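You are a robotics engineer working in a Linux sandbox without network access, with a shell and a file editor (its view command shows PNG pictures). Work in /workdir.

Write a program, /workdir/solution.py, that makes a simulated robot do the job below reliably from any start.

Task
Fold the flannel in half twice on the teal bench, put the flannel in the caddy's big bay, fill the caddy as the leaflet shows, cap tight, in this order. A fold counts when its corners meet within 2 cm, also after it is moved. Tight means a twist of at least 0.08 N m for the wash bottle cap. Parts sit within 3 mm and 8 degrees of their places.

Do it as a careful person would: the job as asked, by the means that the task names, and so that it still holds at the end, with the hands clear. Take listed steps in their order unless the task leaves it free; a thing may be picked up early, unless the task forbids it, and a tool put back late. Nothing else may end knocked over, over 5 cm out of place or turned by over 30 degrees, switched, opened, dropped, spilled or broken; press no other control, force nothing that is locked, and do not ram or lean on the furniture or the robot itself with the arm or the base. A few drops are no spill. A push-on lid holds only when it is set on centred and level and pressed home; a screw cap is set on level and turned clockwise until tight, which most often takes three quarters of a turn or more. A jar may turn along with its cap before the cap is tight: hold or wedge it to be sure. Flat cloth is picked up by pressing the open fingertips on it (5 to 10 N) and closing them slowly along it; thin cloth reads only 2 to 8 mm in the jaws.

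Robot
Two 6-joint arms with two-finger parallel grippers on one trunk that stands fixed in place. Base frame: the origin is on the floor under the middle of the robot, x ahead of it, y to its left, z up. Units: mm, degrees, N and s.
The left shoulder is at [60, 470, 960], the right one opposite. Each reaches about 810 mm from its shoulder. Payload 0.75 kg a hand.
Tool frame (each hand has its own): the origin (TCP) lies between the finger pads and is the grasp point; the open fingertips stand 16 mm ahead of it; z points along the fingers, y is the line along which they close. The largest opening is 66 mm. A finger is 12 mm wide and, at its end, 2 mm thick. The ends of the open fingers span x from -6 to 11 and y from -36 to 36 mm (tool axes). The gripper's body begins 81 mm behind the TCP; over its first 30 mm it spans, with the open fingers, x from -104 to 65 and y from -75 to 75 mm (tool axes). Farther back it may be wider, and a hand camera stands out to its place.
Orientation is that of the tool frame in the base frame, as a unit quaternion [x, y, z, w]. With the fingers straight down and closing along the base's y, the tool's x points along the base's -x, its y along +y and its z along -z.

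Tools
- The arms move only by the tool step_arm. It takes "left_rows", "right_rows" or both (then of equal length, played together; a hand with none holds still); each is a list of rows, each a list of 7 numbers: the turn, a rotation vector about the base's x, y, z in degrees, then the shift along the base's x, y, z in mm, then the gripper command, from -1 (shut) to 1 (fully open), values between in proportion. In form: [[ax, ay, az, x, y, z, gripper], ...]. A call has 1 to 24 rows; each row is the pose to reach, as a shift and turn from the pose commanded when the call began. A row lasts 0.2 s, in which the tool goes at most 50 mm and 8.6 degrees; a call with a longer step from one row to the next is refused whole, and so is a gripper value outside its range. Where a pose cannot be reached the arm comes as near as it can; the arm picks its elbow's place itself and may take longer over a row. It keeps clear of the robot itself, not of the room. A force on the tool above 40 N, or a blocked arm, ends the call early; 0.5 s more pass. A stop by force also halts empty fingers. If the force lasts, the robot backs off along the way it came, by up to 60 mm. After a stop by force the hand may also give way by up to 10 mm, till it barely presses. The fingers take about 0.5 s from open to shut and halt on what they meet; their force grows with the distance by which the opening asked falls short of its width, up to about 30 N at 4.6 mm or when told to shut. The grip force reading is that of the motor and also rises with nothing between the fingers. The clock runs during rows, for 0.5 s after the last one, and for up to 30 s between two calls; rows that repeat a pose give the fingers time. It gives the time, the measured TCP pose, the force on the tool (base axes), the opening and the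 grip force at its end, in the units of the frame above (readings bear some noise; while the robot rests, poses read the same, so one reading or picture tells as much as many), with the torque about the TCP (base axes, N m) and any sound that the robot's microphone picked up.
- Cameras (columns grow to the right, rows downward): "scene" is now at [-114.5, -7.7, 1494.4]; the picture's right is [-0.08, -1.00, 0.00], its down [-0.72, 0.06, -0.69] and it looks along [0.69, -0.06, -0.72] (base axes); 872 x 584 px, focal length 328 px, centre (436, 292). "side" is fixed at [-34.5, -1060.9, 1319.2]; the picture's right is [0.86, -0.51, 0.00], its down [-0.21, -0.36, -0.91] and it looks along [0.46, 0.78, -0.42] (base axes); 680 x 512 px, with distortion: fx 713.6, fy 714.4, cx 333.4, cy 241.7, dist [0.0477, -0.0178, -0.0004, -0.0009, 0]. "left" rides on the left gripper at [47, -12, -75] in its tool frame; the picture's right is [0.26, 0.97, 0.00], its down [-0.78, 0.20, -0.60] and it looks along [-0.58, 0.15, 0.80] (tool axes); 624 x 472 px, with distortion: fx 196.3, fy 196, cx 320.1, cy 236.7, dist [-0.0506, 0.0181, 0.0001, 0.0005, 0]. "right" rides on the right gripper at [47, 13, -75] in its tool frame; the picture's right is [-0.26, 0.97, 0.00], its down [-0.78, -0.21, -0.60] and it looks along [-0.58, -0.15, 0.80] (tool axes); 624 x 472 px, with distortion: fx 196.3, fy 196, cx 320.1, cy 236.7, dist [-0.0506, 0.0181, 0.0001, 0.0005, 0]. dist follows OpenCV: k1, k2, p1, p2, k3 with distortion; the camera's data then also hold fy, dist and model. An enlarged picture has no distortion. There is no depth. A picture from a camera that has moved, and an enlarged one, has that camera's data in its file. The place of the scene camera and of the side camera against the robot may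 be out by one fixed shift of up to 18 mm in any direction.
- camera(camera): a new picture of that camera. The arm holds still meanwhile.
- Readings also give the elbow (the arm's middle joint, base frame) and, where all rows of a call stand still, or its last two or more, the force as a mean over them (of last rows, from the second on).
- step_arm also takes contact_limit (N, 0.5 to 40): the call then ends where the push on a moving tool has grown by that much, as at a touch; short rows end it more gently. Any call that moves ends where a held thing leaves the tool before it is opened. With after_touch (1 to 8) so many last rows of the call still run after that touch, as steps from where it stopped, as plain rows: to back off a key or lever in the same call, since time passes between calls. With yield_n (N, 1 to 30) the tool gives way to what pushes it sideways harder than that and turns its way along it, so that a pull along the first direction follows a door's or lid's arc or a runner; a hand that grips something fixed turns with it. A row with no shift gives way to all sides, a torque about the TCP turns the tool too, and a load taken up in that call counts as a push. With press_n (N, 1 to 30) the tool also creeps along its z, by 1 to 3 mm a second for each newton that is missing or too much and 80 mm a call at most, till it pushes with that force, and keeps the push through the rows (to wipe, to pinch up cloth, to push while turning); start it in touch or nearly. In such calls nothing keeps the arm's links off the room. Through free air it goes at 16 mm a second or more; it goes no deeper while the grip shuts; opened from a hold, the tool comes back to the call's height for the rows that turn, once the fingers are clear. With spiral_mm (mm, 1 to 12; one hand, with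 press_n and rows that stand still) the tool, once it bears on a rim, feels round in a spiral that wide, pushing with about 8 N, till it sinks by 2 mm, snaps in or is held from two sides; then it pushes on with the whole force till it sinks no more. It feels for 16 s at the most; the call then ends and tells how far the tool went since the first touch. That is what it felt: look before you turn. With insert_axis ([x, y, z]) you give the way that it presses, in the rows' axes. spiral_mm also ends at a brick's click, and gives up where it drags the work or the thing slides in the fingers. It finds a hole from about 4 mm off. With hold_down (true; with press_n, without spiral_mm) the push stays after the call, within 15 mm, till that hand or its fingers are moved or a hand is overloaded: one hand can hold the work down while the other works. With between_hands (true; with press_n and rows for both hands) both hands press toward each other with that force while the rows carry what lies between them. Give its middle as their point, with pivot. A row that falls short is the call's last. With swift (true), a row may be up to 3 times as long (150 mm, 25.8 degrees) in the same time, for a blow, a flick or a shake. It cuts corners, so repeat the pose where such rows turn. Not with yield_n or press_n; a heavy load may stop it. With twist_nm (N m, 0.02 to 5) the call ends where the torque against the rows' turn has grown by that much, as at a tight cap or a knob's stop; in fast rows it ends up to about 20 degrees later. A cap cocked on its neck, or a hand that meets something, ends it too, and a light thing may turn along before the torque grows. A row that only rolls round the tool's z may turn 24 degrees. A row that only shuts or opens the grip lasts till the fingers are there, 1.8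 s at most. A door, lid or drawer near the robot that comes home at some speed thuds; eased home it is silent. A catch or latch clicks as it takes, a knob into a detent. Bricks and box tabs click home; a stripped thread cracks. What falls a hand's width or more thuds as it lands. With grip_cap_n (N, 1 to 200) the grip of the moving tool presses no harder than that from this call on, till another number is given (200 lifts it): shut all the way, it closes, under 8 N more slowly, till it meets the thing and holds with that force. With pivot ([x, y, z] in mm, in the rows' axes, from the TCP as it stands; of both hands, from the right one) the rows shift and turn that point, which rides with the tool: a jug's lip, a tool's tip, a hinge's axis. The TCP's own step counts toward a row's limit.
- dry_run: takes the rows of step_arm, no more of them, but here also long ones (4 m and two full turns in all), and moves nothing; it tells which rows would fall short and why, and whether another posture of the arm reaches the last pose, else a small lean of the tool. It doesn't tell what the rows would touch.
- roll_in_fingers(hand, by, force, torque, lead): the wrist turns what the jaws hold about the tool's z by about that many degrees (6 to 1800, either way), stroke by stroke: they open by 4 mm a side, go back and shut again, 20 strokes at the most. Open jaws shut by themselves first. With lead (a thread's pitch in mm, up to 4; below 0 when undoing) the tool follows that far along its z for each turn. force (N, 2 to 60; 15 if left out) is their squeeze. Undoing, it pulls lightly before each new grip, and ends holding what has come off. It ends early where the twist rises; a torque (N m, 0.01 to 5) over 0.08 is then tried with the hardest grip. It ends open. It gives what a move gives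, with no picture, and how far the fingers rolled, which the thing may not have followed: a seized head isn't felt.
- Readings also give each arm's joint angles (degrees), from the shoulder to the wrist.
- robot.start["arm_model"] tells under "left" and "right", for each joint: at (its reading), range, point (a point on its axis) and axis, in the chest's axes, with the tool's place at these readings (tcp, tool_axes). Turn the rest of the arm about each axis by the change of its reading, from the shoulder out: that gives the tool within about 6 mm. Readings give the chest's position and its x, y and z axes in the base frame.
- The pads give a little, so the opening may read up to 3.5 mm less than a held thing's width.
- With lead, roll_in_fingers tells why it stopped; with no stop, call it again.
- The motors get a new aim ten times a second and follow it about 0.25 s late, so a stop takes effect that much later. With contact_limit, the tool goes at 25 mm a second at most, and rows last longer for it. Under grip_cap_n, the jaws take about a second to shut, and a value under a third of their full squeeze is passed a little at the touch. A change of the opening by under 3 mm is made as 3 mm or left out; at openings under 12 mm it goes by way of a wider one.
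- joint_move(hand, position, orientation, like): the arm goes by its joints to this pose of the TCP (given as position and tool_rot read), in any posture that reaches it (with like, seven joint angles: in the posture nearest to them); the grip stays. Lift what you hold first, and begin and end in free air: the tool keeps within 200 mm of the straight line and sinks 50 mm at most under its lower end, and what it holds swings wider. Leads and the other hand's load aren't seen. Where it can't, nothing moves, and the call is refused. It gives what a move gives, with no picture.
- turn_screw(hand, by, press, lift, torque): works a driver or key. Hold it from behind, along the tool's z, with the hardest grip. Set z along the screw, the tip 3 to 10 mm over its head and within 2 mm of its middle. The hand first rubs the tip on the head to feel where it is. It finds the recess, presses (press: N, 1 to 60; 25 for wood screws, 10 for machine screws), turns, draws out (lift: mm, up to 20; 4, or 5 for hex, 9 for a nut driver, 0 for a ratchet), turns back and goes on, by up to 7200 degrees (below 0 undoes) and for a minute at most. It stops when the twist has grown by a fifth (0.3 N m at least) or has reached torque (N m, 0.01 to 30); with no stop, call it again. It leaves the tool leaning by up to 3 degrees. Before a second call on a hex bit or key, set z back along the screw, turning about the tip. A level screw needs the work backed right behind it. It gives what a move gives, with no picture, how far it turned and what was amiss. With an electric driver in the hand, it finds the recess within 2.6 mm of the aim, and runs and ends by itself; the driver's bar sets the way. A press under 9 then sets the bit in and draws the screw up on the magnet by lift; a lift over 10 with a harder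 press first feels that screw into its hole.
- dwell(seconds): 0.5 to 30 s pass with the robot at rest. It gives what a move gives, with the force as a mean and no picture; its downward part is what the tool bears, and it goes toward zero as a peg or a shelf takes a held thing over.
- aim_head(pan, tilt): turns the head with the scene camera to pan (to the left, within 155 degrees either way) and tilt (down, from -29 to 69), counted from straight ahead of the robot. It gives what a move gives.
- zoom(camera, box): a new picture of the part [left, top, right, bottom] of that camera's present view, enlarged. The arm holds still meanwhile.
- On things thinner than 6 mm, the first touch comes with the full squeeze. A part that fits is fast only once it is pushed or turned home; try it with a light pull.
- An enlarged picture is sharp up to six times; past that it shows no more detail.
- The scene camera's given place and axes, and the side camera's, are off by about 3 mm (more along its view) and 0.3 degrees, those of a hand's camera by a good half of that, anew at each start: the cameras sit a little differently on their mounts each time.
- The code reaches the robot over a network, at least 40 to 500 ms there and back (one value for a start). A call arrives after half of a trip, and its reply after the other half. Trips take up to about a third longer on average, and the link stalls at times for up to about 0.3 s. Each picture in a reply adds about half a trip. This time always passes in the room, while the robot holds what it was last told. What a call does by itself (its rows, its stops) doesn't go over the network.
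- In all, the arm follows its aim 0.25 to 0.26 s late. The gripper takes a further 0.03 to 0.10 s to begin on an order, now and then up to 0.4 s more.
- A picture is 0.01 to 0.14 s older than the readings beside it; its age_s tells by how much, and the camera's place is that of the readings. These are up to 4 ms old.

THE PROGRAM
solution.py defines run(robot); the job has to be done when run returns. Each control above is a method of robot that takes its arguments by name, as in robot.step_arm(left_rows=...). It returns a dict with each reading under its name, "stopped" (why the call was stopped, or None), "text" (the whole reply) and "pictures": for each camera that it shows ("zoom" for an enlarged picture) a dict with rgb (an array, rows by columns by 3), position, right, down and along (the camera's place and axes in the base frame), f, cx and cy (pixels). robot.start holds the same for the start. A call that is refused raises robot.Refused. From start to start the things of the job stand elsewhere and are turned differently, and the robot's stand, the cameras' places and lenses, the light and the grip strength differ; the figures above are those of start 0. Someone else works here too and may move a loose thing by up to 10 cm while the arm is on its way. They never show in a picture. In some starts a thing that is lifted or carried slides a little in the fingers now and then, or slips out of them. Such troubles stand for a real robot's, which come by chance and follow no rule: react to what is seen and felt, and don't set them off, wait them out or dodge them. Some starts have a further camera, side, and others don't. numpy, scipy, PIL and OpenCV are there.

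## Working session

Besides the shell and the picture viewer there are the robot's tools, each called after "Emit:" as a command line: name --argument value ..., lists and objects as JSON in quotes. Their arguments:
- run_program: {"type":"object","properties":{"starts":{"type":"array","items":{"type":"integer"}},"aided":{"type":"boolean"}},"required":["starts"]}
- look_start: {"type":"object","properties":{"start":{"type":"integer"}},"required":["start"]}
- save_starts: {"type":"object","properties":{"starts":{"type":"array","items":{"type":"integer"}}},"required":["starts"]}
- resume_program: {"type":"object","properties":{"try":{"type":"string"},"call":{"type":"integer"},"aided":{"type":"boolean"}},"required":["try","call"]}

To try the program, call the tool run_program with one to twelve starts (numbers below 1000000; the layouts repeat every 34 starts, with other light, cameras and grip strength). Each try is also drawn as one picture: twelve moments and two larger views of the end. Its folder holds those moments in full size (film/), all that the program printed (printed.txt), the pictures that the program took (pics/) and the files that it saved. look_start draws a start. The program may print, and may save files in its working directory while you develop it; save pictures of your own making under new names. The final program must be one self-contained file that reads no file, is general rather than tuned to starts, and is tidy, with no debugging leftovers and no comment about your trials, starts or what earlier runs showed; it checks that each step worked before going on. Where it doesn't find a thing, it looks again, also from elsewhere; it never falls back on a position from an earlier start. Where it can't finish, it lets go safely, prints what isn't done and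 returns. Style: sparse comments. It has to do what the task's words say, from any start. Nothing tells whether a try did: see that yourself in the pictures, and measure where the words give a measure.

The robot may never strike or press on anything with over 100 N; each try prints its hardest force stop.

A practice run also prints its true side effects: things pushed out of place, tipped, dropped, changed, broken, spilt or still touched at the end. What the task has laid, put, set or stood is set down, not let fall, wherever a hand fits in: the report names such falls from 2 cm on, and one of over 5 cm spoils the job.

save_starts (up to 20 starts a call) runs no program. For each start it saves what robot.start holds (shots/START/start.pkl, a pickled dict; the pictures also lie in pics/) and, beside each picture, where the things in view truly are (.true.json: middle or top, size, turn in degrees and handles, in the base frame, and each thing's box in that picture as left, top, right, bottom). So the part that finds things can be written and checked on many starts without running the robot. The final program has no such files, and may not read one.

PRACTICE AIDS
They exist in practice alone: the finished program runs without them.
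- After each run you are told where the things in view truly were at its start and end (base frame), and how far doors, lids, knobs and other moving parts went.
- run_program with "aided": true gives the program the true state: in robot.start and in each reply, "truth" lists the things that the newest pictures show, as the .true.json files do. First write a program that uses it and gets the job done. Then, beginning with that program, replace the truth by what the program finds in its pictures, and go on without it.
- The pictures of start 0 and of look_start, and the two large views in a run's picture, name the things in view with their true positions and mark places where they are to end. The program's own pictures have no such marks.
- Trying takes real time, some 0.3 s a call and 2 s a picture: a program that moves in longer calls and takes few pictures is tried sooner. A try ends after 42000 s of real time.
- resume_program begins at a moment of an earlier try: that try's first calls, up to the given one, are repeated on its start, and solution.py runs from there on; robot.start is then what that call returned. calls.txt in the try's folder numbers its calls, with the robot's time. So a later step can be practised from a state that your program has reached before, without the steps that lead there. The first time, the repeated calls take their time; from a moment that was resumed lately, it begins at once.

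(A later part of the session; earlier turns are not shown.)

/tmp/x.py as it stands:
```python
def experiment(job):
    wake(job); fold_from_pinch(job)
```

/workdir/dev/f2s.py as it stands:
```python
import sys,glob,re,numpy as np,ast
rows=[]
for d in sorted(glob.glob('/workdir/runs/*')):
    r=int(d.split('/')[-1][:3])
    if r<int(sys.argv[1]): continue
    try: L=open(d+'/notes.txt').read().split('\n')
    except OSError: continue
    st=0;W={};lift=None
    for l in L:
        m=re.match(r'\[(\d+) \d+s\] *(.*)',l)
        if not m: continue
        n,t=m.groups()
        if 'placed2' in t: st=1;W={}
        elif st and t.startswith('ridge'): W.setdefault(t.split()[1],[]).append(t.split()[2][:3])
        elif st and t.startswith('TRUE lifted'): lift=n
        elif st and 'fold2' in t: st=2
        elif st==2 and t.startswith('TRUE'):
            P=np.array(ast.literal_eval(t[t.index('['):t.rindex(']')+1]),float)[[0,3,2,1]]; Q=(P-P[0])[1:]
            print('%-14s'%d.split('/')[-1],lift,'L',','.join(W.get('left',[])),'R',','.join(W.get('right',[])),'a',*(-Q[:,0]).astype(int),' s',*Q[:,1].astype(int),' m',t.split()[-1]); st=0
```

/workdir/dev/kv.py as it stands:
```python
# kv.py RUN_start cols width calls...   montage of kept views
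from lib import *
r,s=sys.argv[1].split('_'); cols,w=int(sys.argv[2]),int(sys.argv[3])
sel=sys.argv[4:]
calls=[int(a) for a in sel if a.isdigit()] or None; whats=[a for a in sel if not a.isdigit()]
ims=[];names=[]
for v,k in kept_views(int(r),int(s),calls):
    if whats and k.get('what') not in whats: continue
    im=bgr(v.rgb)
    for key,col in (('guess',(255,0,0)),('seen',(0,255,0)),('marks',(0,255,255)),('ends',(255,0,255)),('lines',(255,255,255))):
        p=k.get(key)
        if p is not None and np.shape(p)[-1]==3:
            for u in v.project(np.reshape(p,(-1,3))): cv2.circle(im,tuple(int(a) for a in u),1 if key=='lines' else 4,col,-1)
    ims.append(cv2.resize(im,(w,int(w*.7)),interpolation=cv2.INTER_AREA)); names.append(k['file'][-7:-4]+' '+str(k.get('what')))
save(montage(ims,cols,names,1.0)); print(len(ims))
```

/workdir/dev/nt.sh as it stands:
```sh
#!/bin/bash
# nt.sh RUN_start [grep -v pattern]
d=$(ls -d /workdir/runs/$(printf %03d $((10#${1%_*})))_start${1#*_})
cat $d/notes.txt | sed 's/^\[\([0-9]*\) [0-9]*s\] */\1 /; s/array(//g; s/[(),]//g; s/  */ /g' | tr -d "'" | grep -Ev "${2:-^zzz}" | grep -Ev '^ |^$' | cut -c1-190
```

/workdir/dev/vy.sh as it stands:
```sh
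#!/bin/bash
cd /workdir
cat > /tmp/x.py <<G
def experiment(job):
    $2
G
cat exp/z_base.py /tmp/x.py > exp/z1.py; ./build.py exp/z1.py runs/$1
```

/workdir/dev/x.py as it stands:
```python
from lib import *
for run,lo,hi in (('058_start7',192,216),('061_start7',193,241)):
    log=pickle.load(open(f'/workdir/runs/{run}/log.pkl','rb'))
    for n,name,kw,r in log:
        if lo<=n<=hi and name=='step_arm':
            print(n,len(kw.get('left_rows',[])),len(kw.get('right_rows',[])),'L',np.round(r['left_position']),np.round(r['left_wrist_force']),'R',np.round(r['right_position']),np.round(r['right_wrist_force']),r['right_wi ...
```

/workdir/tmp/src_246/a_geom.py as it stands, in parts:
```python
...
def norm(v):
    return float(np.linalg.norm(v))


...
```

View /workdir/tmp/a.png

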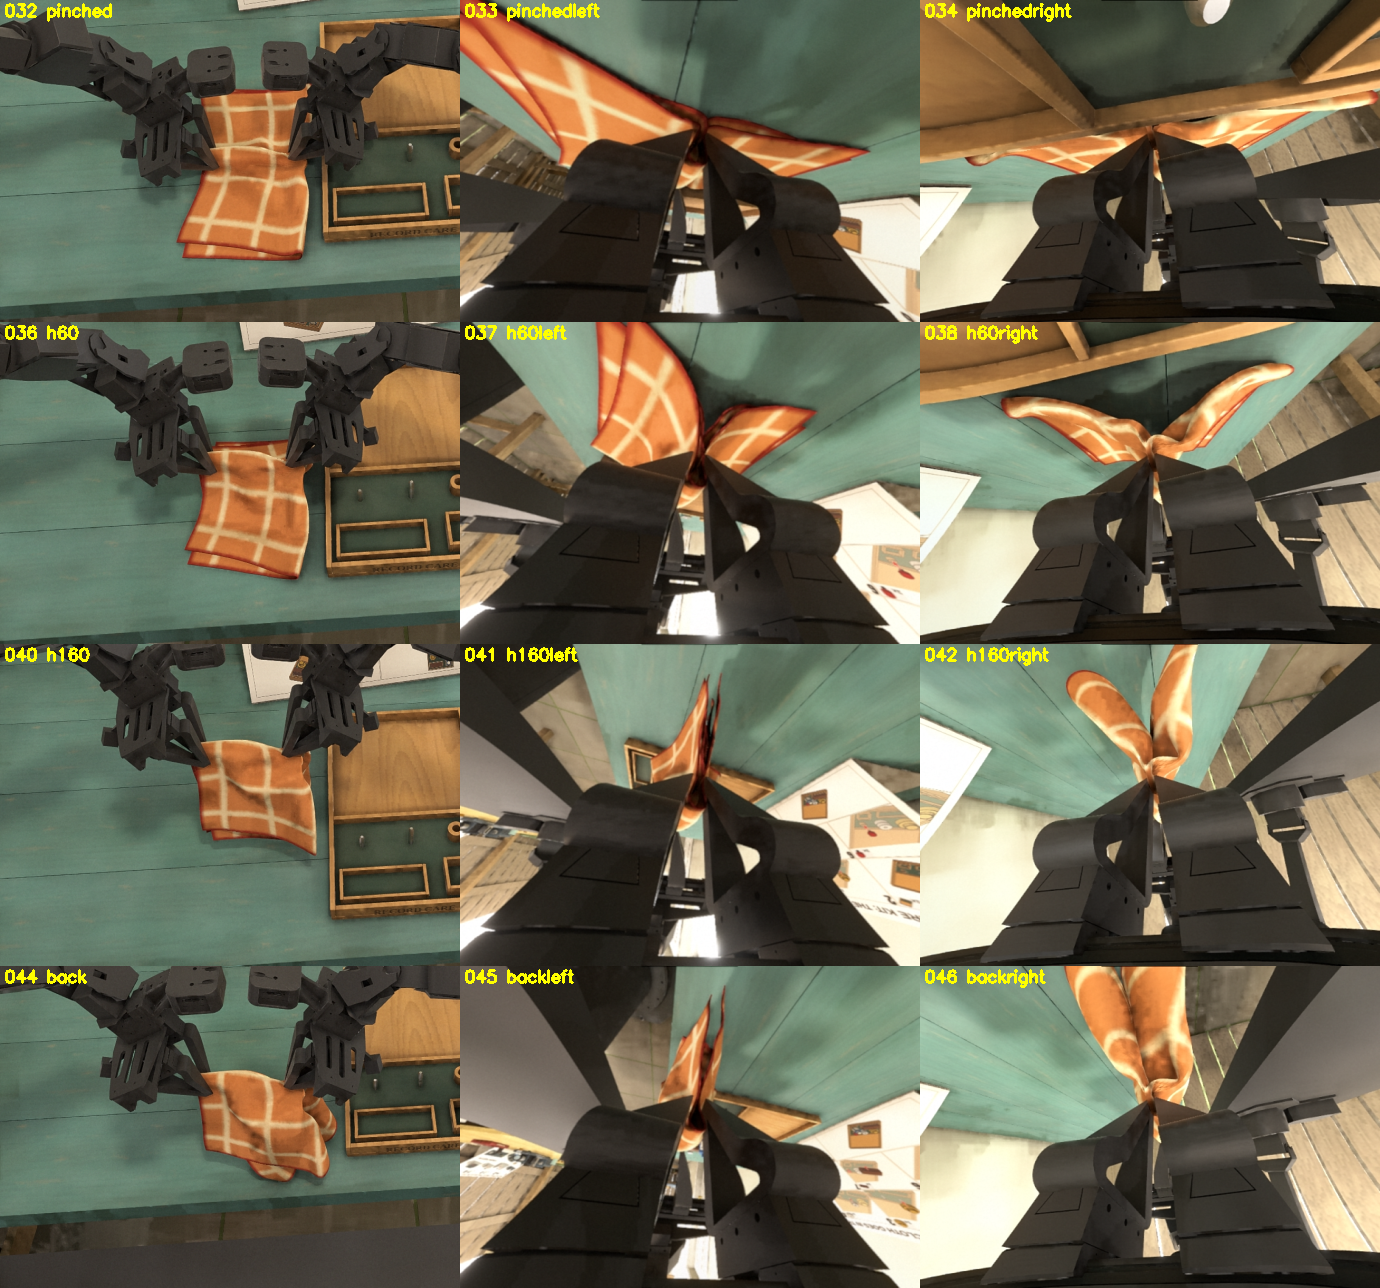

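```bash
cd /workdir/dev; python3 f2s.py 150 | tail -70
```

```text
156_start1     114 L 3.8 R 3.5 a 8 16 15  s -15 -25 -19  m 30
156_start13    97 L 3.1 R 2.0 a 9 18 14  s -19 -12 -11  m 22
156_start2     97 L 3.3 R 2.2 a 8 16 15  s -16 -24 -16  m 29
156_start28    87 L 3.8 R 2.1 a 11 21 21  s -16 5 3  m 23
156_start3     103 L 3.6 R 2.5 a 10 19 17  s -19 -28 -10  m 34
156_start5     100 L 3.4 R 3.1 a 6 17 16  s -8 -14 -11  m 22
162_start0     102 L 2.2 R 2.9 a -22 26 21  s -96 -33 -3  m 102
162_start12    108 L 3.0 R 1.8 a 5 19 15  s -15 -21 -16  m 28
162_start14    113 L 7.8 R 3.7 a 11 16 15  s -16 -23 -16  m 28
162_start27    100 L 6.1 R 2.2 a 2 12 9  s -20 5 8  m 29
162_start4     103 L 7.0 R 8.9 a 6 13 11  s -8 -5 1  m 14
162_start7     102 L 4.4 R 3.6 a 4 14 12  s -5 3 7  m 14
162_start8     104 L 3.9 R 3.5 a 15 21 21  s -18 -23 -18  m 31
162_start9     102 L 6.5 R 1.8 a 3 11 6  s -11 8 15  m 26
164_start0     102 L 5.8 R 8.6 a 19 25 24  s -18 -18 -16  m 31
164_start14    106 L 3.1 R 2.0 a 2 29 15  s -24 -27 -14  m 40
164_start15    114 L 3.2 R 2.1 a 1 30 13  s -19 -15 -2  m 34
164_start2     102 L 5.9 R 2.6 a 11 15 14  s -18 -19 -11  m 24
164_start27    100 L 6.2 R 2.9 a 8 15 14  s -17 -18 -14  m 23
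164_start5     107 L 3.1 R 2.5 a 7 18 16  s -13 -16 -13  m 24
164_start6     100 L 6.4 R 2.0 a 9 14 11  s -14 -10 -14  m 18
164_start7     112 L 6.1 R 2.7 a 5 12 11  s -7 -12 -10  m 17
164_start9     100 L 6.5 R 2.2 a 8 22 20  s -22 0 0  m 26
168_start0     102 L 4.3 R 8.3 a 14 19 18  s -17 -26 -23  m 32
168_start14    125 L 6.5 R 2.0 a 14 20 18  s -19 -4 -7  m 24
168_start15    108 L 3.1 R 1.8 a 7 19 12  s -15 -17 -13  m 25
168_start16    89 L 2.9 R 2.9 a 6 32 32  s -18 -17 -9  m 36
168_start2     105 L 2.9 R 2.9 a 9 26 21  s -13 -21 -23  m 33
168_start27    102 L 3.0 R 1.9 a 9 24 19  s -16 -20 -26  m 32
168_start5     101 L 3.4 R 2.2 a 13 23 21  s -13 -17 -24  m 32
168_start6     102 L 2.6 R 2.9 a 13 28 25  s -16 -17 -10  m 33
168_start7     109 L 3.4 R 2.0 a 8 21 17  s -15 -18 -18  m 28
168_start9     109 L 4.7 R 2.2 a 4 13 12  s -13 -4 -3  m 14
176_start1     138 L 3.0 R 2.7 a 7 18 18  s -18 -22 -20  m 28
176_start10    105 L 6.4 R 3.2 a 10 16 14  s -16 -23 -16  m 28
176_start11    104 L 3.4 R 2.3 a 7 22 15  s -15 -17 -17  m 28
176_start12    119 L 3.0 R 2.0 a 8 26 20  s -12 -22 -22  m 34
176_start13    106 L 2.7 R 2.0 a 7 24 19  s -17 -13 -8  m 27
176_start17    100 L 6.0 R 1.8 a 15 20 17  s -19 -5 -4  m 24
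176_start19    103 L 4.1 R 8.2 a 13 19 17  s -10 -11 -7  m 22
176_start21    128 L 2.7 R 2.9 a 10 28 26  s -15 -18 -12  m 33
176_start25    99 L 3.0 R 2.8 a 8 22 20  s -17 -20 -15  m 30
176_start3     102 L 3.2 R 3.2 a 1 34 31  s -10 -1 -3  m 34
176_start4     105 L 3.4 R 2.9 a 10 23 18  s -18 -17 -15  m 29
176_start8     100 L 3.0 R 2.2 a 8 24 18  s -16 -9 -10  m 26
185_start1025  112 L 3.2 R 3.2 a 6 19 20  s -12 -13 -15  m 25
185_start1035  117 L 3.1 R 8.7 a 17 34 25  s -14 -7 -4  m 35
185_start1038  101 L 2.5,5.0 R 2.8 a 25 52 56  s -26 -21 -19  m 59
185_start1042  133 L 3.6 R 3.5 a 9 16 16  s -16 -25 -20  m 30
212_start2040  109 L 2.7 R 1.8 a 8 28 18  s -11 -8 -5  m 29
212_start2041  134 L 3.1 R 8.4 a 7 21 18  s -15 -30 -30  m 37
212_start2042  101 L 3.0 R 3.0 a 1 16 13  s -11 -12 -13  m 20
212_start2043  103 L 3.3 R 3.0 a 16 30 30  s -18 -27 -23  m 40
212_start2045  113 L 3.2 R 2.1 a 7 19 11  s -12 -1 0  m 19
212_start2047  111 L 2.9 R 3.1 a 8 22 19  s -17 -30 -32  m 37
212_start2048  103 L 3.0 R 2.1 a 9 20 13  s -16 -4 -3  m 20
212_start2054  101 L 3.4 R 2.0 a 14 24 23  s -14 -9 -13  m 26
212_start2057  106 L 4.3 R 1.9 a 20 27 27  s -21 -8 -7  m 29
212_start2060  103 L 2.7 R 2.0 a 4 18 7  s -13 -11 -4  m 21
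212_start2065  106 L 6.2 R 2.5 a 4 11 11  s -6 -8 -6  m 14
212_start2067  102 L 3.1 R 2.0 a 10 21 16  s -10 -18 -16  m 28
```

```bash
cd /workdir; dev/vy.sh 247_start1083/ck_cal.pkl 'wake(job); fold_from_pinch(job)'
```

```text
resume at call 31
2367 lines
```

Emit:
resume_program --try "246_start1083" --call 116 --aided true

```text
start 1083: the program ran to its end; ended at 293 s after 25 calls; force stops 0; side effects: none; picture: runs/250_start1083/film.png
truly, at the start (base frame, mm): flannel middle [504.0, 295.0, 741.0], its own corners [[400.0, 491.0, 741.0], [312.0, 202.0, 741.0], [600.0, 107.0, 741.0], [689.0, 396.0, 743.0]], 100% lying open; teal bench top [620.0, 80.0, 740.0], turned -90.0 degrees; caddy's big bay top [551.0, -70.0, 748.0], turned -90.0 degrees; velvet record brush middle [423.0, -326.0, 758.0], turned -174.0 degrees; record wash bottle middle [437.0, -256.0, 780.0], turned 109.0 degrees; record weight middle [337.0, -250.0, 758.0], turned -115.0 degrees; spindle adapter middle [545.0, -431.0, 749.0], turned 11.0 degrees; spindle adapter middle [527.0, -244.0, 749.0], turned -9.0 degrees; stylus brush middle [650.0, -312.0, 760.0], turned -111.0 degrees; wash bottle cap middle [413.0, -438.0, 749.0], turned -100.0 degrees; brush stand middle [595.0, -235.0, 749.0], turned 180.0 degrees; record care caddy middle [485.0, -70.0, 761.0], turned -90.0 degrees
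truly, at the end (base frame, mm): flannel middle [429.0, 122.0, 747.0], its own corners [[373.0, 205.0, 741.0], [373.0, 212.0, 743.0], [332.0, 165.0, 741.0], [386.0, 110.0, 741.0]], 29% lying open; teal bench top [620.0, 80.0, 740.0], turned -90.0 degrees; caddy's big bay top [551.0, -70.0, 748.0], turned -90.0 degrees; velvet record brush middle [423.0, -326.0, 758.0], turned -174.0 degrees; record wash bottle middle [437.0, -256.0, 780.0], turned 109.0 degrees; record weight middle [337.0, -250.0, 758.0], turned -115.0 degrees; spindle adapter middle [545.0, -431.0, 749.0], turned 11.0 degrees; spindle adapter middle [527.0, -244.0, 749.0], turned -9.0 degrees; stylus brush middle [650.0, -312.0, 760.0], turned -111.0 degrees; wash bottle cap middle [413.0, -438.0, 749.0], turned -100.0 degrees; record care caddy middle [485.0, -70.0, 761.0], turned -90.0 degrees; brush stand middle [595.0, -235.0, 749.0], turned 180.0 degrees; leaflet middle [826.0, -43.0, 873.0], turned -82.0 degrees
```

```bash
cd /workdir; dev/vy.sh 247_start1084/ck_cal.pkl 'revive(job); job.square_up(); job.stow()'
```

```text
resume at call 31
2367 lines
```

Emit:
resume_program --try "246_start1084" --call 111 --aided true

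```text
start 1084: the program ran to its end; ended at 520 s after 128 calls; force stops 0; side effects: none; picture: runs/251_start1084/film.png
truly, at the start (base frame, mm): flannel middle [443.0, 256.0, 741.0], its own corners [[252.0, 368.0, 741.0], [329.0, 76.0, 741.0], [624.0, 148.0, 741.0], [547.0, 440.0, 743.0]], 100% lying open; teal bench top [570.0, 30.0, 740.0], turned -90.0 degrees; caddy's big bay top [501.0, -120.0, 748.0], turned -90.0 degrees; velvet record brush middle [661.0, -369.0, 758.0], turned -31.0 degrees; record wash bottle middle [372.0, -451.0, 780.0], turned -60.0 degrees; record weight middle [388.0, -341.0, 758.0], turned 41.0 degrees; spindle adapter middle [523.0, -446.0, 749.0], turned -149.0 degrees; spindle adapter middle [617.0, -278.0, 749.0], turned 58.0 degrees; stylus brush middle [275.0, -323.0, 760.0], turned -61.0 degrees; wash bottle cap middle [372.0, -264.0, 749.0], turned 17.0 degrees; record care caddy middle [435.0, -120.0, 761.0], turned -90.0 degrees; leaflet middle [749.0, 38.0, 873.0], turned -100.0 degrees; brush stand middle [545.0, -285.0, 749.0], turned -180.0 degrees
truly, at the end (base frame, mm): flannel middle [522.0, -86.0, 755.0], its own corners [[597.0, -38.0, 779.0], [575.0, -24.0, 752.0], [577.0, -26.0, 749.0], [580.0, -31.0, 749.0]], 25% lying open; teal bench top [570.0, 30.0, 740.0], turned -90.0 degrees; caddy's big bay top [502.0, -120.0, 748.0], turned -90.0 degrees; velvet record brush middle [661.0, -369.0, 758.0], turned -31.0 degrees; record wash bottle middle [372.0, -451.0, 780.0], turned -60.0 degrees; record weight middle [388.0, -341.0, 758.0], turned 41.0 degrees; spindle adapter middle [523.0, -446.0, 749.0], turned -149.0 degrees; spindle adapter middle [617.0, -278.0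, 749.0], turned 58.0 degrees; stylus brush middle [275.0, -323.0, 760.0], turned -61.0 degrees; wash bottle cap middle [372.0, -264.0, 749.0], turned 17.0 degrees; brush stand middle [545.0, -285.0, 749.0], turned -180.0 degrees
```

```bash
cd /workdir/dev; cat ../runs/250*/notes.txt | cut -c1-200; ./nt.sh 251_1084 'settle|follow|press' | cut -c1-190; python3 kv.py 250_1083 3 460 32 33 34 36 37 38 44 45 46
```

```text
[31 261s] yaw 5.47
[32 261s] CORN pinched [[566, 189, 3], [564, 181, 1], [296, 181, 1], [307, 189, 2]] top 26.00 max 270
[32 261s]    w [2.4, 6.2] [[430.0, 168.0, 8.0], [431.0, 71.0, 6.0]]
[36 265s] CORN h60 [[544, 179, 2], [542, 165, 1], [319, 179, 1], [339, 189, 1]] top 87.00 max 225
[36 265s]    w [2.2, 2.8] [[433.0, 167.0, 64.0], [431.0, 74.0, 70.0]]
[40 269s] CORN h160 [[451, 178, 26], [463, 106, 1], [430, 146, 10], [417, 173, 36]] top 187.00 max 88
[40 269s]    w [2.2, 2.8] [[433.0, 168.0, 165.0], [432.0, 74.0, 170.0]]
[44 274s] CORN back [[336, 195, 21], [355, 117, 1], [316, 158, 3], [302, 193, 32]] top 182.00 max 98
[44 274s]    w [2.2, 2.8] [[320.0, 185.0, 161.0], [316.0, 91.0, 165.0]]
[48 277s] CORN half [[359, 200, 1], [363, 116, 1], [320, 164, 1], [327, 197, 1]] top 134.00 max 89
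[48 277s]    w [2.2, 2.8] [[383.0, 185.0, 112.0], [379.0, 90.0, 117.0]]
[54 292s] CORN laid [[373, 205, 1], [386, 110, 1], [332, 165, 1], [373, 212, 3]] top 27.00 max 103
[54 292s]    w [28.4, 27.8] [[501.0, 186.0, 75.0], [498.0, 91.0, 86.0]]
[56 292s] END wall 132.20 cpu 0.95
34 packet [[-162.0 113.0] [-28.0 140.0] [-29.0 278.0] [-182.0 259.0]] [187.75 163.97] 97.00 45.00
34 TRUE packet [[379 190 1] [328 140 4] [325 142 2] [333 148 2]] top 34.00 AB 62 DC 4 max 72
42 slid [left [ 6.6 -1.8 -1.2] right [-4.7 -4.5 9. ]]
54 packet [[-38.0 135.0] [-20.0 265.0] [-167.0 297.0] [-180.0 145.0]] [187.38 161.45] 172.91 45.00
54 TRUE packet [[291 86 1] [335 24 3] [329 24 1] [328 33 1]] top 28.00 AB 65 DC 6 max 76
54 CHECKPOINT turned
54 knock 182.44 -43.96 -182.04
64 TRUE sided [[319 11 1] [362 -11 3] [358 -10 4] [359 -11 1]] top 35.00 AB 46 DC 4 max 48
74 packet [[-1.0 106.0] [-16.0 228.0] [-160.0 225.0] [-186.0 119.0]] [193. 131.] 178.15 45.00
74 TRUE packet [[317 2 1] [362 -11 3] [358 -10 5] [359 -11 1]] top 32.00 AB 44 DC 5 max 47
74 squared 127.43
74 CHECKPOINT squared
75 packet [[-1.0 106.0] [-16.0 228.0] [-160.0 225.0] [-186.0 119.0]] [193. 131.] 178.15 45.00
75 TRUE packet [[317 2 1] [362 -11 3] [358 -10 5] [359 -11 1]] top 32.00 AB 44 DC 5 max 47
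75 top corner 211.67 False
80 slid [left [ 6.3 -1.9 -1.9] right [ 6.6 6. -0.3]]
92 packet [[-187.0 106.0] [-70.0 162.0] [-93.0 297.0] [-248.0 237.0]] [186.21 168.52] 110.77 45.00
92 TRUE packet [[281 182 1] [256 124 5] [254 126 2] [254 124 1]] top 21.00 AB 64 DC 4 max 64
92 top corner 204.08 False
97 slid [left [-5. 3.4 7.8] right [-1.9 -6.9 5.2]]
109 packet [[-249.0 232.0] [-158.0 139.0] [-32.0 196.0] [-135.0 321.0]] [183.81 164.77] 36.87 45.00
109 TRUE packet [[427 202 1] [368 208 6] [368 211 3] [367 210 1]] top 20.00 AB 61 DC 4 max 61
109 top corner 232.08 False
109 CHECKPOINT beside
115 bite 4.00
116 crease 4.00
117 TRUE scooped [[427 207 1] [364 218 5] [364 220 3] [364 220 1]] top 66.00 AB 64 DC 3 max 64
120 TRUE hauled [[616 4 2] [576 41 4] [577 42 2] [578 42 1]] top 97.00 AB 54 DC 2 max 55
122 TRUE hauled [[593 -69 37] [565 -39 13] [568 -38 11] [571 -37 9]] top 37.00 AB 48 DC 4 max 48
127 packet [[-76.0 69.0] [-53.0 -64.0] [82.0 -77.0] [119.0 44.0]] [194.43 161.3 ] -5.09 45.00
127 TRUE packet [[593 -69 37] [566 -39 13] [568 -38 11] [571 -36 9]] top 37.00 AB 49 DC 3 max 49
127 top corner 162.80 0
127 CHECKPOINT inside
127 knock 160.17 -166.24 -165.77 short 130.29
133 TRUE dragged [[587 -19 41] [578 -19 19] [579 -21 16] [583 -22 14]] top 48.00 AB 27 DC 4 max 27
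137 packet [[-64.0 90.0] [-34.0 -25.0] [101.0 -32.0] [118.0 92.0]] [183.95 131.36] 0.82 45.00
137 TRUE packet [[588 -21 41] [578 -19 19] [579 -20 16] [582 -22 14]] top 45.00 AB 28 DC 3 max 28
137 top corner 209.93 True
141 stroked right 24.90 [-12.39 -21.13 9.78]
148 packet [[-70.0 90.0] [-42.0 -30.0] [100.0 -37.0] [123.0 84.0]] [195.07 135.95] -0.80 45.00
148 TRUE packet [[593 -28 40] [571 -19 14] [574 -20 11] [576 -22 9]] top 40.00 AB 36 DC 4 max 36
148 top corner 206.89 True
152 stroked right 25.45 [-10.97 -22.67 3.56]
159 packet [[-74.0 89.0] [-43.0 -32.0] [95.0 -41.0] [121.0 80.0]] [196.41 137.72] -1.30 45.00
159 TRUE packet [[592 -33 39] [570 -19 12] [572 -21 9] [575 -26 9]] top 39.00 AB 35 DC 4 max 38
159 top corner 201.37 True
159 stowed [151.59 137.03] [-58.59 -34.99 0. ] [112.4 95.97 0. ]
159 CHECKPOINT stowed
159 END wall 345.58 cpu 6.36
9
```

View /workdir/tmp/a.png

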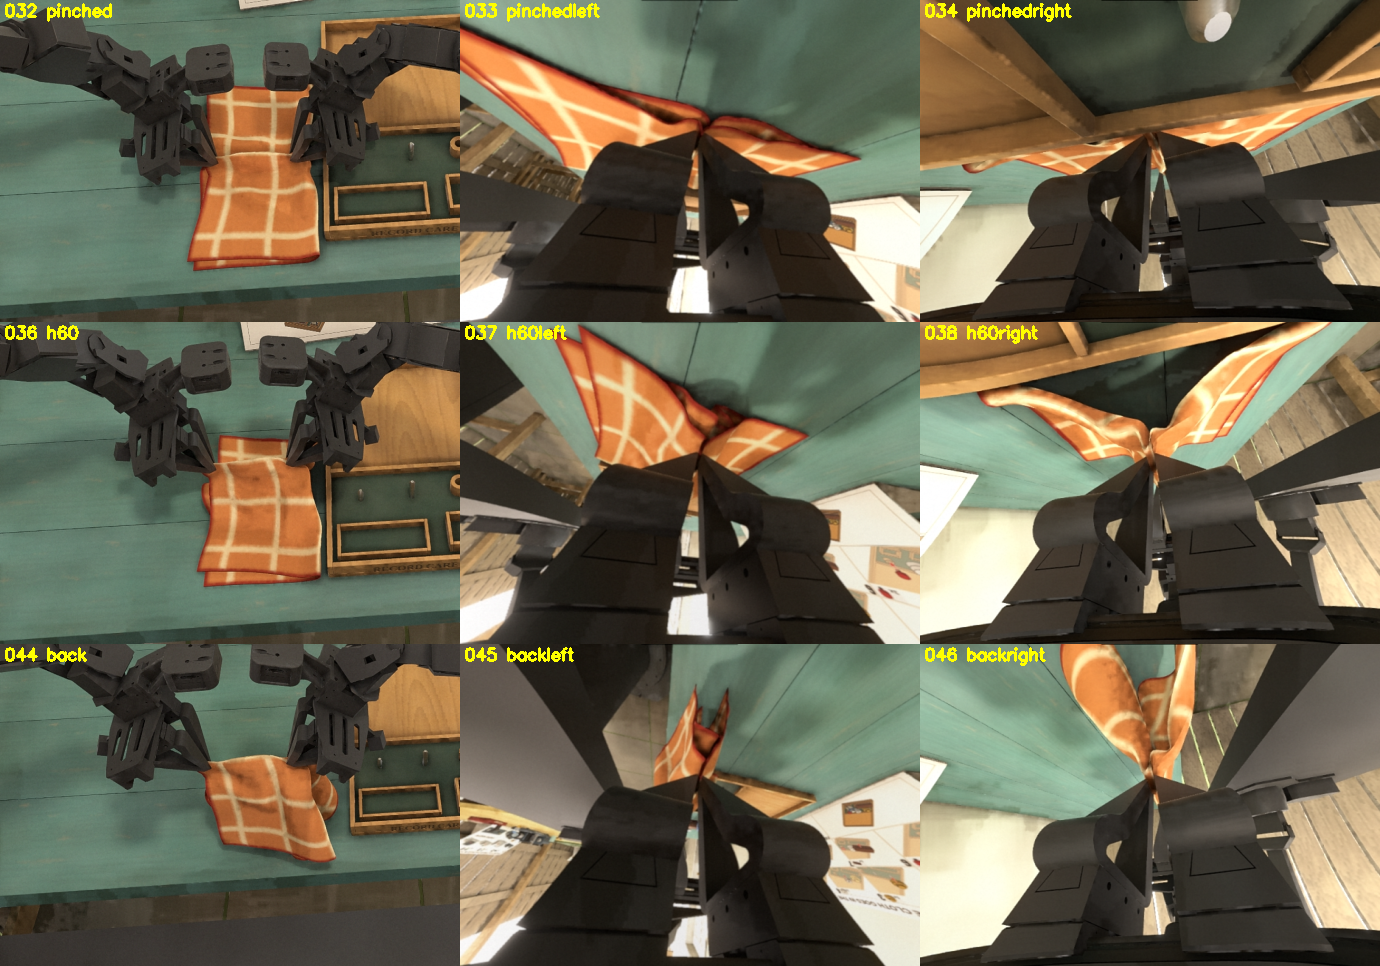

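```bash
cd /workdir/dev; cat > f2t.py <<'E'
import sys,glob,re,numpy as np,ast
for d in sorted(glob.glob('/workdir/runs/*')):
    r=int(d.split('/')[-1][:3])
    if r<int(sys.argv[1]): continue
    try: L=open(d+'/notes.txt').read().split('\n')
    except OSError: continue
    st=0
    def PP(t): return np.array(ast.literal_eval(t[t.index('['):t.rindex(']')+1]),float)[[0,3,2,1]]
    for l in L:
        m=re.match(r'\[(\d+) \d+s\] *(.*)',l)
        if not m: continue
        n,t=m.groups()
        if 'placed2' in t: st=1;W={};stops=0;g='';ra='';npress=0
        elif st==1 and t.startswith('STOP '): stops+=1
        elif st==1 and t.startswith('press'): npress+=1
        elif st==1 and t.startswith('raised'): ra=re.sub(r'np.float64','',t[7:])
        elif st and t.startswith('ridge'): W.setdefault(t.split()[1],[]).append(t.split()[2][:3])
        elif st and t.startswith('TRUE pinched'):
            P=PP(t); g='out %d in %d AD %s BC %s'%(303-np.linalg.norm(P[0]-P[3]),303-np.linalg.norm(P[1]-P[2]),(P[0]-P[1])[:2].astype(int),(P[3]-P[2])[:2].astype(int))
        elif st and 'fold2' in t: st=2
        elif st==2 and t.startswith('TRUE'):
            P=PP(t); Q=(P-P[0])[1:]
            print('%-9s'%d.split('/')[-1].replace('start',''),'stop',stops,'p',npress,ra.split(']')[0].replace('(','').replace(')',''),'L',','.join(W.get('left',[])),'R',','.join(W.get('right',[])),g,' m',t.split()[-1]); st=0
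E
python3 f2t.py 164
```

```text
164_0     stop 0 p 3 [0.9, 0.2 L 5.8 R 8.6 out 34 in 31 AD [ 0 11] BC [3 3]  m 31
164_14    stop 1 p 6 [2.8, 0.6 L 3.1 R 2.0 out 37 in 40 AD [14 14] BC [10 15]  m 40
164_15    stop 0 p 2 [2.6, 4.6 L 3.2 R 2.1 out 41 in 42 AD [17 15] BC [16 16]  m 34
164_2     stop 1 p 3 [3.9, 1.1 L 5.9 R 2.6 out 34 in 34 AD [ 1 11] BC [2 1]  m 24
164_27    stop 0 p 3 [1.9, 2.4 L 6.2 R 2.9 out 31 in 30 AD [ 0 11] BC [2 3]  m 23
164_5     stop 1 p 6 [3.2, -0.3 L 3.1 R 2.5 out 29 in 31 AD [ 3 10] BC [2 1]  m 24
164_6     stop 1 p 2 [2.3, 1.5 L 6.4 R 2.0 out 28 in 28 AD [2 9] BC [3 1]  m 18
164_7     stop 1 p 7 [1.5, 0.3 L 6.1 R 2.7 out 30 in 29 AD [1 9] BC [2 4]  m 17
164_9     stop 1 p 3 [2.2, 0.4 L 6.5 R 2.2 out 28 in 28 AD [ 2 11] BC [3 1]  m 26
168_0     stop 1 p 3 [0.7, 0.8 L 4.3 R 8.3 out 29 in 29 AD [ 2 10] BC [3 5]  m 32
168_14    stop 0 p 3 [2.9, 0.6 L 6.5 R 2.0 out 27 in 28 AD [2 9] BC [2 0]  m 24
168_15    stop 1 p 7 [2.1, 1.0 L 3.1 R 1.8 out 40 in 33 AD [-2 10] BC [6 6]  m 25
168_16    stop 1 p 4 [3.1, 0.5 L 2.9 R 2.9 out 37 in 35 AD [ 3 11] BC [5 4]  m 36
168_2     stop 2 p 7 [3.2, 1.2 L 2.9 R 2.9 out 38 in 33 AD [-1  9] BC [5 0]  m 33
168_27    stop 0 p 3 [1.2, 2.4 L 3.0 R 1.9 out 37 in 32 AD [1 8] BC [6 4]  m 32
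168_5     stop 1 p 3 [2.9, 0.0 L 3.4 R 2.2 out 37 in 32 AD [1 7] BC [6 3]  m 32
168_6     stop 1 p 3 [2.1, 0.8 L 2.6 R 2.9 out 36 in 34 AD [1 7] BC [3 3]  m 33
168_7     stop 1 p 3 [2.2, -0.3 L 3.4 R 2.0 out 40 in 33 AD [0 8] BC [7 4]  m 28
168_9     stop 1 p 8 [2.4, 0.5 L 4.7 R 2.2 out 31 in 30 AD [2 7] BC [4 2]  m 14
176_1     stop 1 p 3 [2.8, 0.9 L 3.0 R 2.7 out 36 in 35 AD [3 9] BC [4 3]  m 28
176_10    stop 1 p 6 [2.4, 2.1 L 6.4 R 3.2 out 32 in 34 AD [ 2 11] BC [1 3]  m 28
176_11    stop 1 p 3 [1.7, 0.6 L 3.4 R 2.3 out 37 in 33 AD [1 9] BC [5 1]  m 28
176_12    stop 0 p 3 [1.5, 4.9 L 3.0 R 2.0 out 41 in 35 AD [0 9] BC [6 4]  m 34
176_13    stop 1 p 2 [2.7, 1.0 L 2.7 R 2.0 out 39 in 31 AD [-1 10] BC [7 3]  m 27
176_17    stop 0 p 3 [4.1, -0.1 L 6.0 R 1.8 out 34 in 30 AD [ 0 10] BC [5 3]  m 24
176_19    stop 0 p 3 [2.9, 1.4 L 4.1 R 8.2 out 35 in 33 AD [ 0 12] BC [2 4]  m 22
176_21    stop 0 p 3 [2.2, 1.2 L 2.7 R 2.9 out 36 in 35 AD [3 9] BC [5 5]  m 33
176_25    stop 1 p 3 [1.9, 0.2 L 3.0 R 2.8 out 32 in 33 AD [3 8] BC [3 2]  m 30
176_3     stop 1 p 3 [1.0, 1.3 L 3.2 R 3.2 out 33 in 32 AD [ 2 11] BC [4 2]  m 34
176_4     stop 0 p 3 [3.2, 1.7 L 3.4 R 2.9 out 34 in 32 AD [2 9] BC [5 4]  m 29
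176_8     stop 1 p 3 [1.4, 0.4 L 3.0 R 2.2 out 37 in 34 AD [1 7] BC [5 3]  m 26
185_1025  stop 1 p 3 [1.7, 0.4 L 3.2 R 3.2 out 33 in 32 AD [2 9] BC [3 4]  m 25
185_1035  stop 0 p 3 [2.6, 2.2 L 3.1 R 8.7 out 38 in 31 AD [-1 12] BC [6 7]  m 35
185_1038  stop 1 p 5 [2.0 L 2.5,5.0 R 2.8 out 70 in 69 AD [ 0 11] BC [1 1]  m 59
185_1042  stop 1 p 7 [1.4, 0.7 L 3.6 R 3.5 out 35 in 34 AD [ 1 12] BC [2 6]  m 30
212_2040  stop 0 p 3 [3.9, 1.4 L 2.7 R 1.8 out 39 in 35 AD [2 7] BC [7 5]  m 29
212_2041  stop 1 p 2 [2.9, 1.1 L 3.1 R 8.4 out 37 in 35 AD [ 3 11] BC [6 6]  m 37
212_2042  stop 0 p 3 [2.4, 1.2 L 3.0 R 3.0 out 32 in 33 AD [ 4 11] BC [4 1]  m 20
212_2043  stop 0 p 3 [2.9, 1.5 L 3.3 R 3.0 out 37 in 35 AD [3 9] BC [5 5]  m 40
212_2045  stop 0 p 3 [2.9, 0.2 L 3.2 R 2.1 out 36 in 32 AD [1 7] BC [5 1]  m 19
212_2047  stop 1 p 4 [2.1, 0.9 L 2.9 R 3.1 out 36 in 35 AD [2 9] BC [4 2]  m 37
212_2048  stop 1 p 6 [2.7, 0.4 L 3.0 R 2.1 out 37 in 34 AD [2 7] BC [5 3]  m 20
212_2054  stop 0 p 3 [1.9, 1.9 L 3.4 R 2.0 out 33 in 31 AD [0 7] BC [ 3 -1]  m 26
212_2057  stop 1 p 7 [2.2, 0.9 L 4.3 R 1.9 out 34 in 31 AD [-1  8] BC [2 3]  m 29
212_2060  stop 1 p 3 [2.1, -0.7 L 2.7 R 2.0 out 39 in 32 AD [2 8] BC [9 5]  m 21
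212_2065  stop 1 p 6 [2.4, 1.2 L 6.2 R 2.5 out 32 in 29 AD [0 5] BC [3 4]  m 14
212_2067  stop 1 p 6 [1.1, 0.1 L 3.1 R 2.0 out 37 in 33 AD [0 6] BC [4 2]  m 28
```

```bash
cd /workdir; dev/vy.sh 247_start1084/ck_cal.pkl 'wake(job); snap(job, "s"); note([a.value("wrist_force") for a in job.hands], [tip_height(a) for a in job.hands], job.robot.start.get("stopped"))'; grep -A14 placed2 runs/162_start0/notes.txt | grep -v settle | cut -c1-220 | tail -8;  grep -A25 placed2 runs/185_start1038/notes.txt | grep -v settle | cut -c1-220 | tail -20
```

```text
resume at call 31
2367 lines
[94 177s] STOP stopped in row 4 (left hand): the held thing left the tool; the commanded pose is now the measured one
[94 177s] STOPPED stopped in row 4 (left hand): the held thing left the tool; the commanded pose is now the measured one
[95 177s]    TRUE gathered [[519, 205, 3], [249, 187, 2], [247, 186, 1], [518, 194, 1]] top 24.00 AB 11 DC 2 max 273
[96 179s]   raised [np.float64(1.1), np.float64(0.2)] [0, -3]
[98 186s]    TRUE pinched [[519, 195, 2], [247, 182, 2], [241, 177, 1], [525, 178, 1]] top 24.00 AB 18 DC 8 max 284
[99 186s]   ridge left 2.20 [-42.0, 47.7]
[100 186s]   ridge right 2.90 [-48.5, None]
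[102 190s]    TRUE lifted [[394, 186, 23], [366, 183, 30], [364, 144, 1], [425, 111, 1]] top 179.00 AB 84 DC 49 max 97
[80 145s]   tips [('left', array([ 1.57, -0.08,  0.29])), ('right', array([-0.38, -1.03, -1.03]))]
[82 147s]    TRUE gathered [[524, 164, 3], [254, 146, 2], [250, 143, 1], [519, 155, 1]] top 23.00 AB 10 DC 5 max 275
[83 149s] STOP stopped in row 2 (right hand): the held thing left the tool; the commanded pose is now the measured one
[83 149s] STOPPED stopped in row 2 (right hand): the held thing left the tool; the commanded pose is now the measured one
[83 149s]   raised [np.float64(2.1), np.float64(0.5)] [0, 0]
[85 151s]    TRUE pinched [[525, 162, 3], [257, 147, 2], [252, 143, 1], [522, 153, 1]] top 23.00 AB 10 DC 6 max 274
[86 151s]   ridge left 2.50 [-39.5, 48.0]
[87 151s]   ridge right 2.80 [-49.8, 38.5]
[90 154s]   line left 4.75
[92 156s]   press [('left', '0.9 push 19.0 f 13.8', array([-3.7,  4.4]))]
[93 157s]   press [('left', '0.9 push 24.2 f 15.6', array([-3.7,  2. ]))]
[93 157s]   tips [('left', array([0.13, 1.39, 0.52]))]
[95 159s]    TRUE gathered [[517, 170, 3], [264, 157, 2], [267, 156, 1], [513, 161, 1]] top 27.00 AB 10 DC 3 max 253
[96 161s]   raised [np.float64(2.0)] [1]
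[98 167s]    TRUE pinched [[513, 172, 3], [281, 166, 2], [280, 165, 1], [513, 161, 1]] top 32.00 AB 11 DC 2 max 233
[99 167s]   ridge left 5.00 [None, 37.5]
[101 171s]    TRUE lifted [[396, 173, 47], [382, 155, 41], [384, 153, 37], [400, 155, 41]] top 187.00 AB 19 DC 5 max 25
[102 174s] CHECKPOINT hung2
[105 182s] CHECKPOINT fold2
[112 196s] outline [[335.0, 158.0], [325.0, 9.0], [495.0, 22.0], [494.0, 154.0]] [173.13 168.73] 0.00
```

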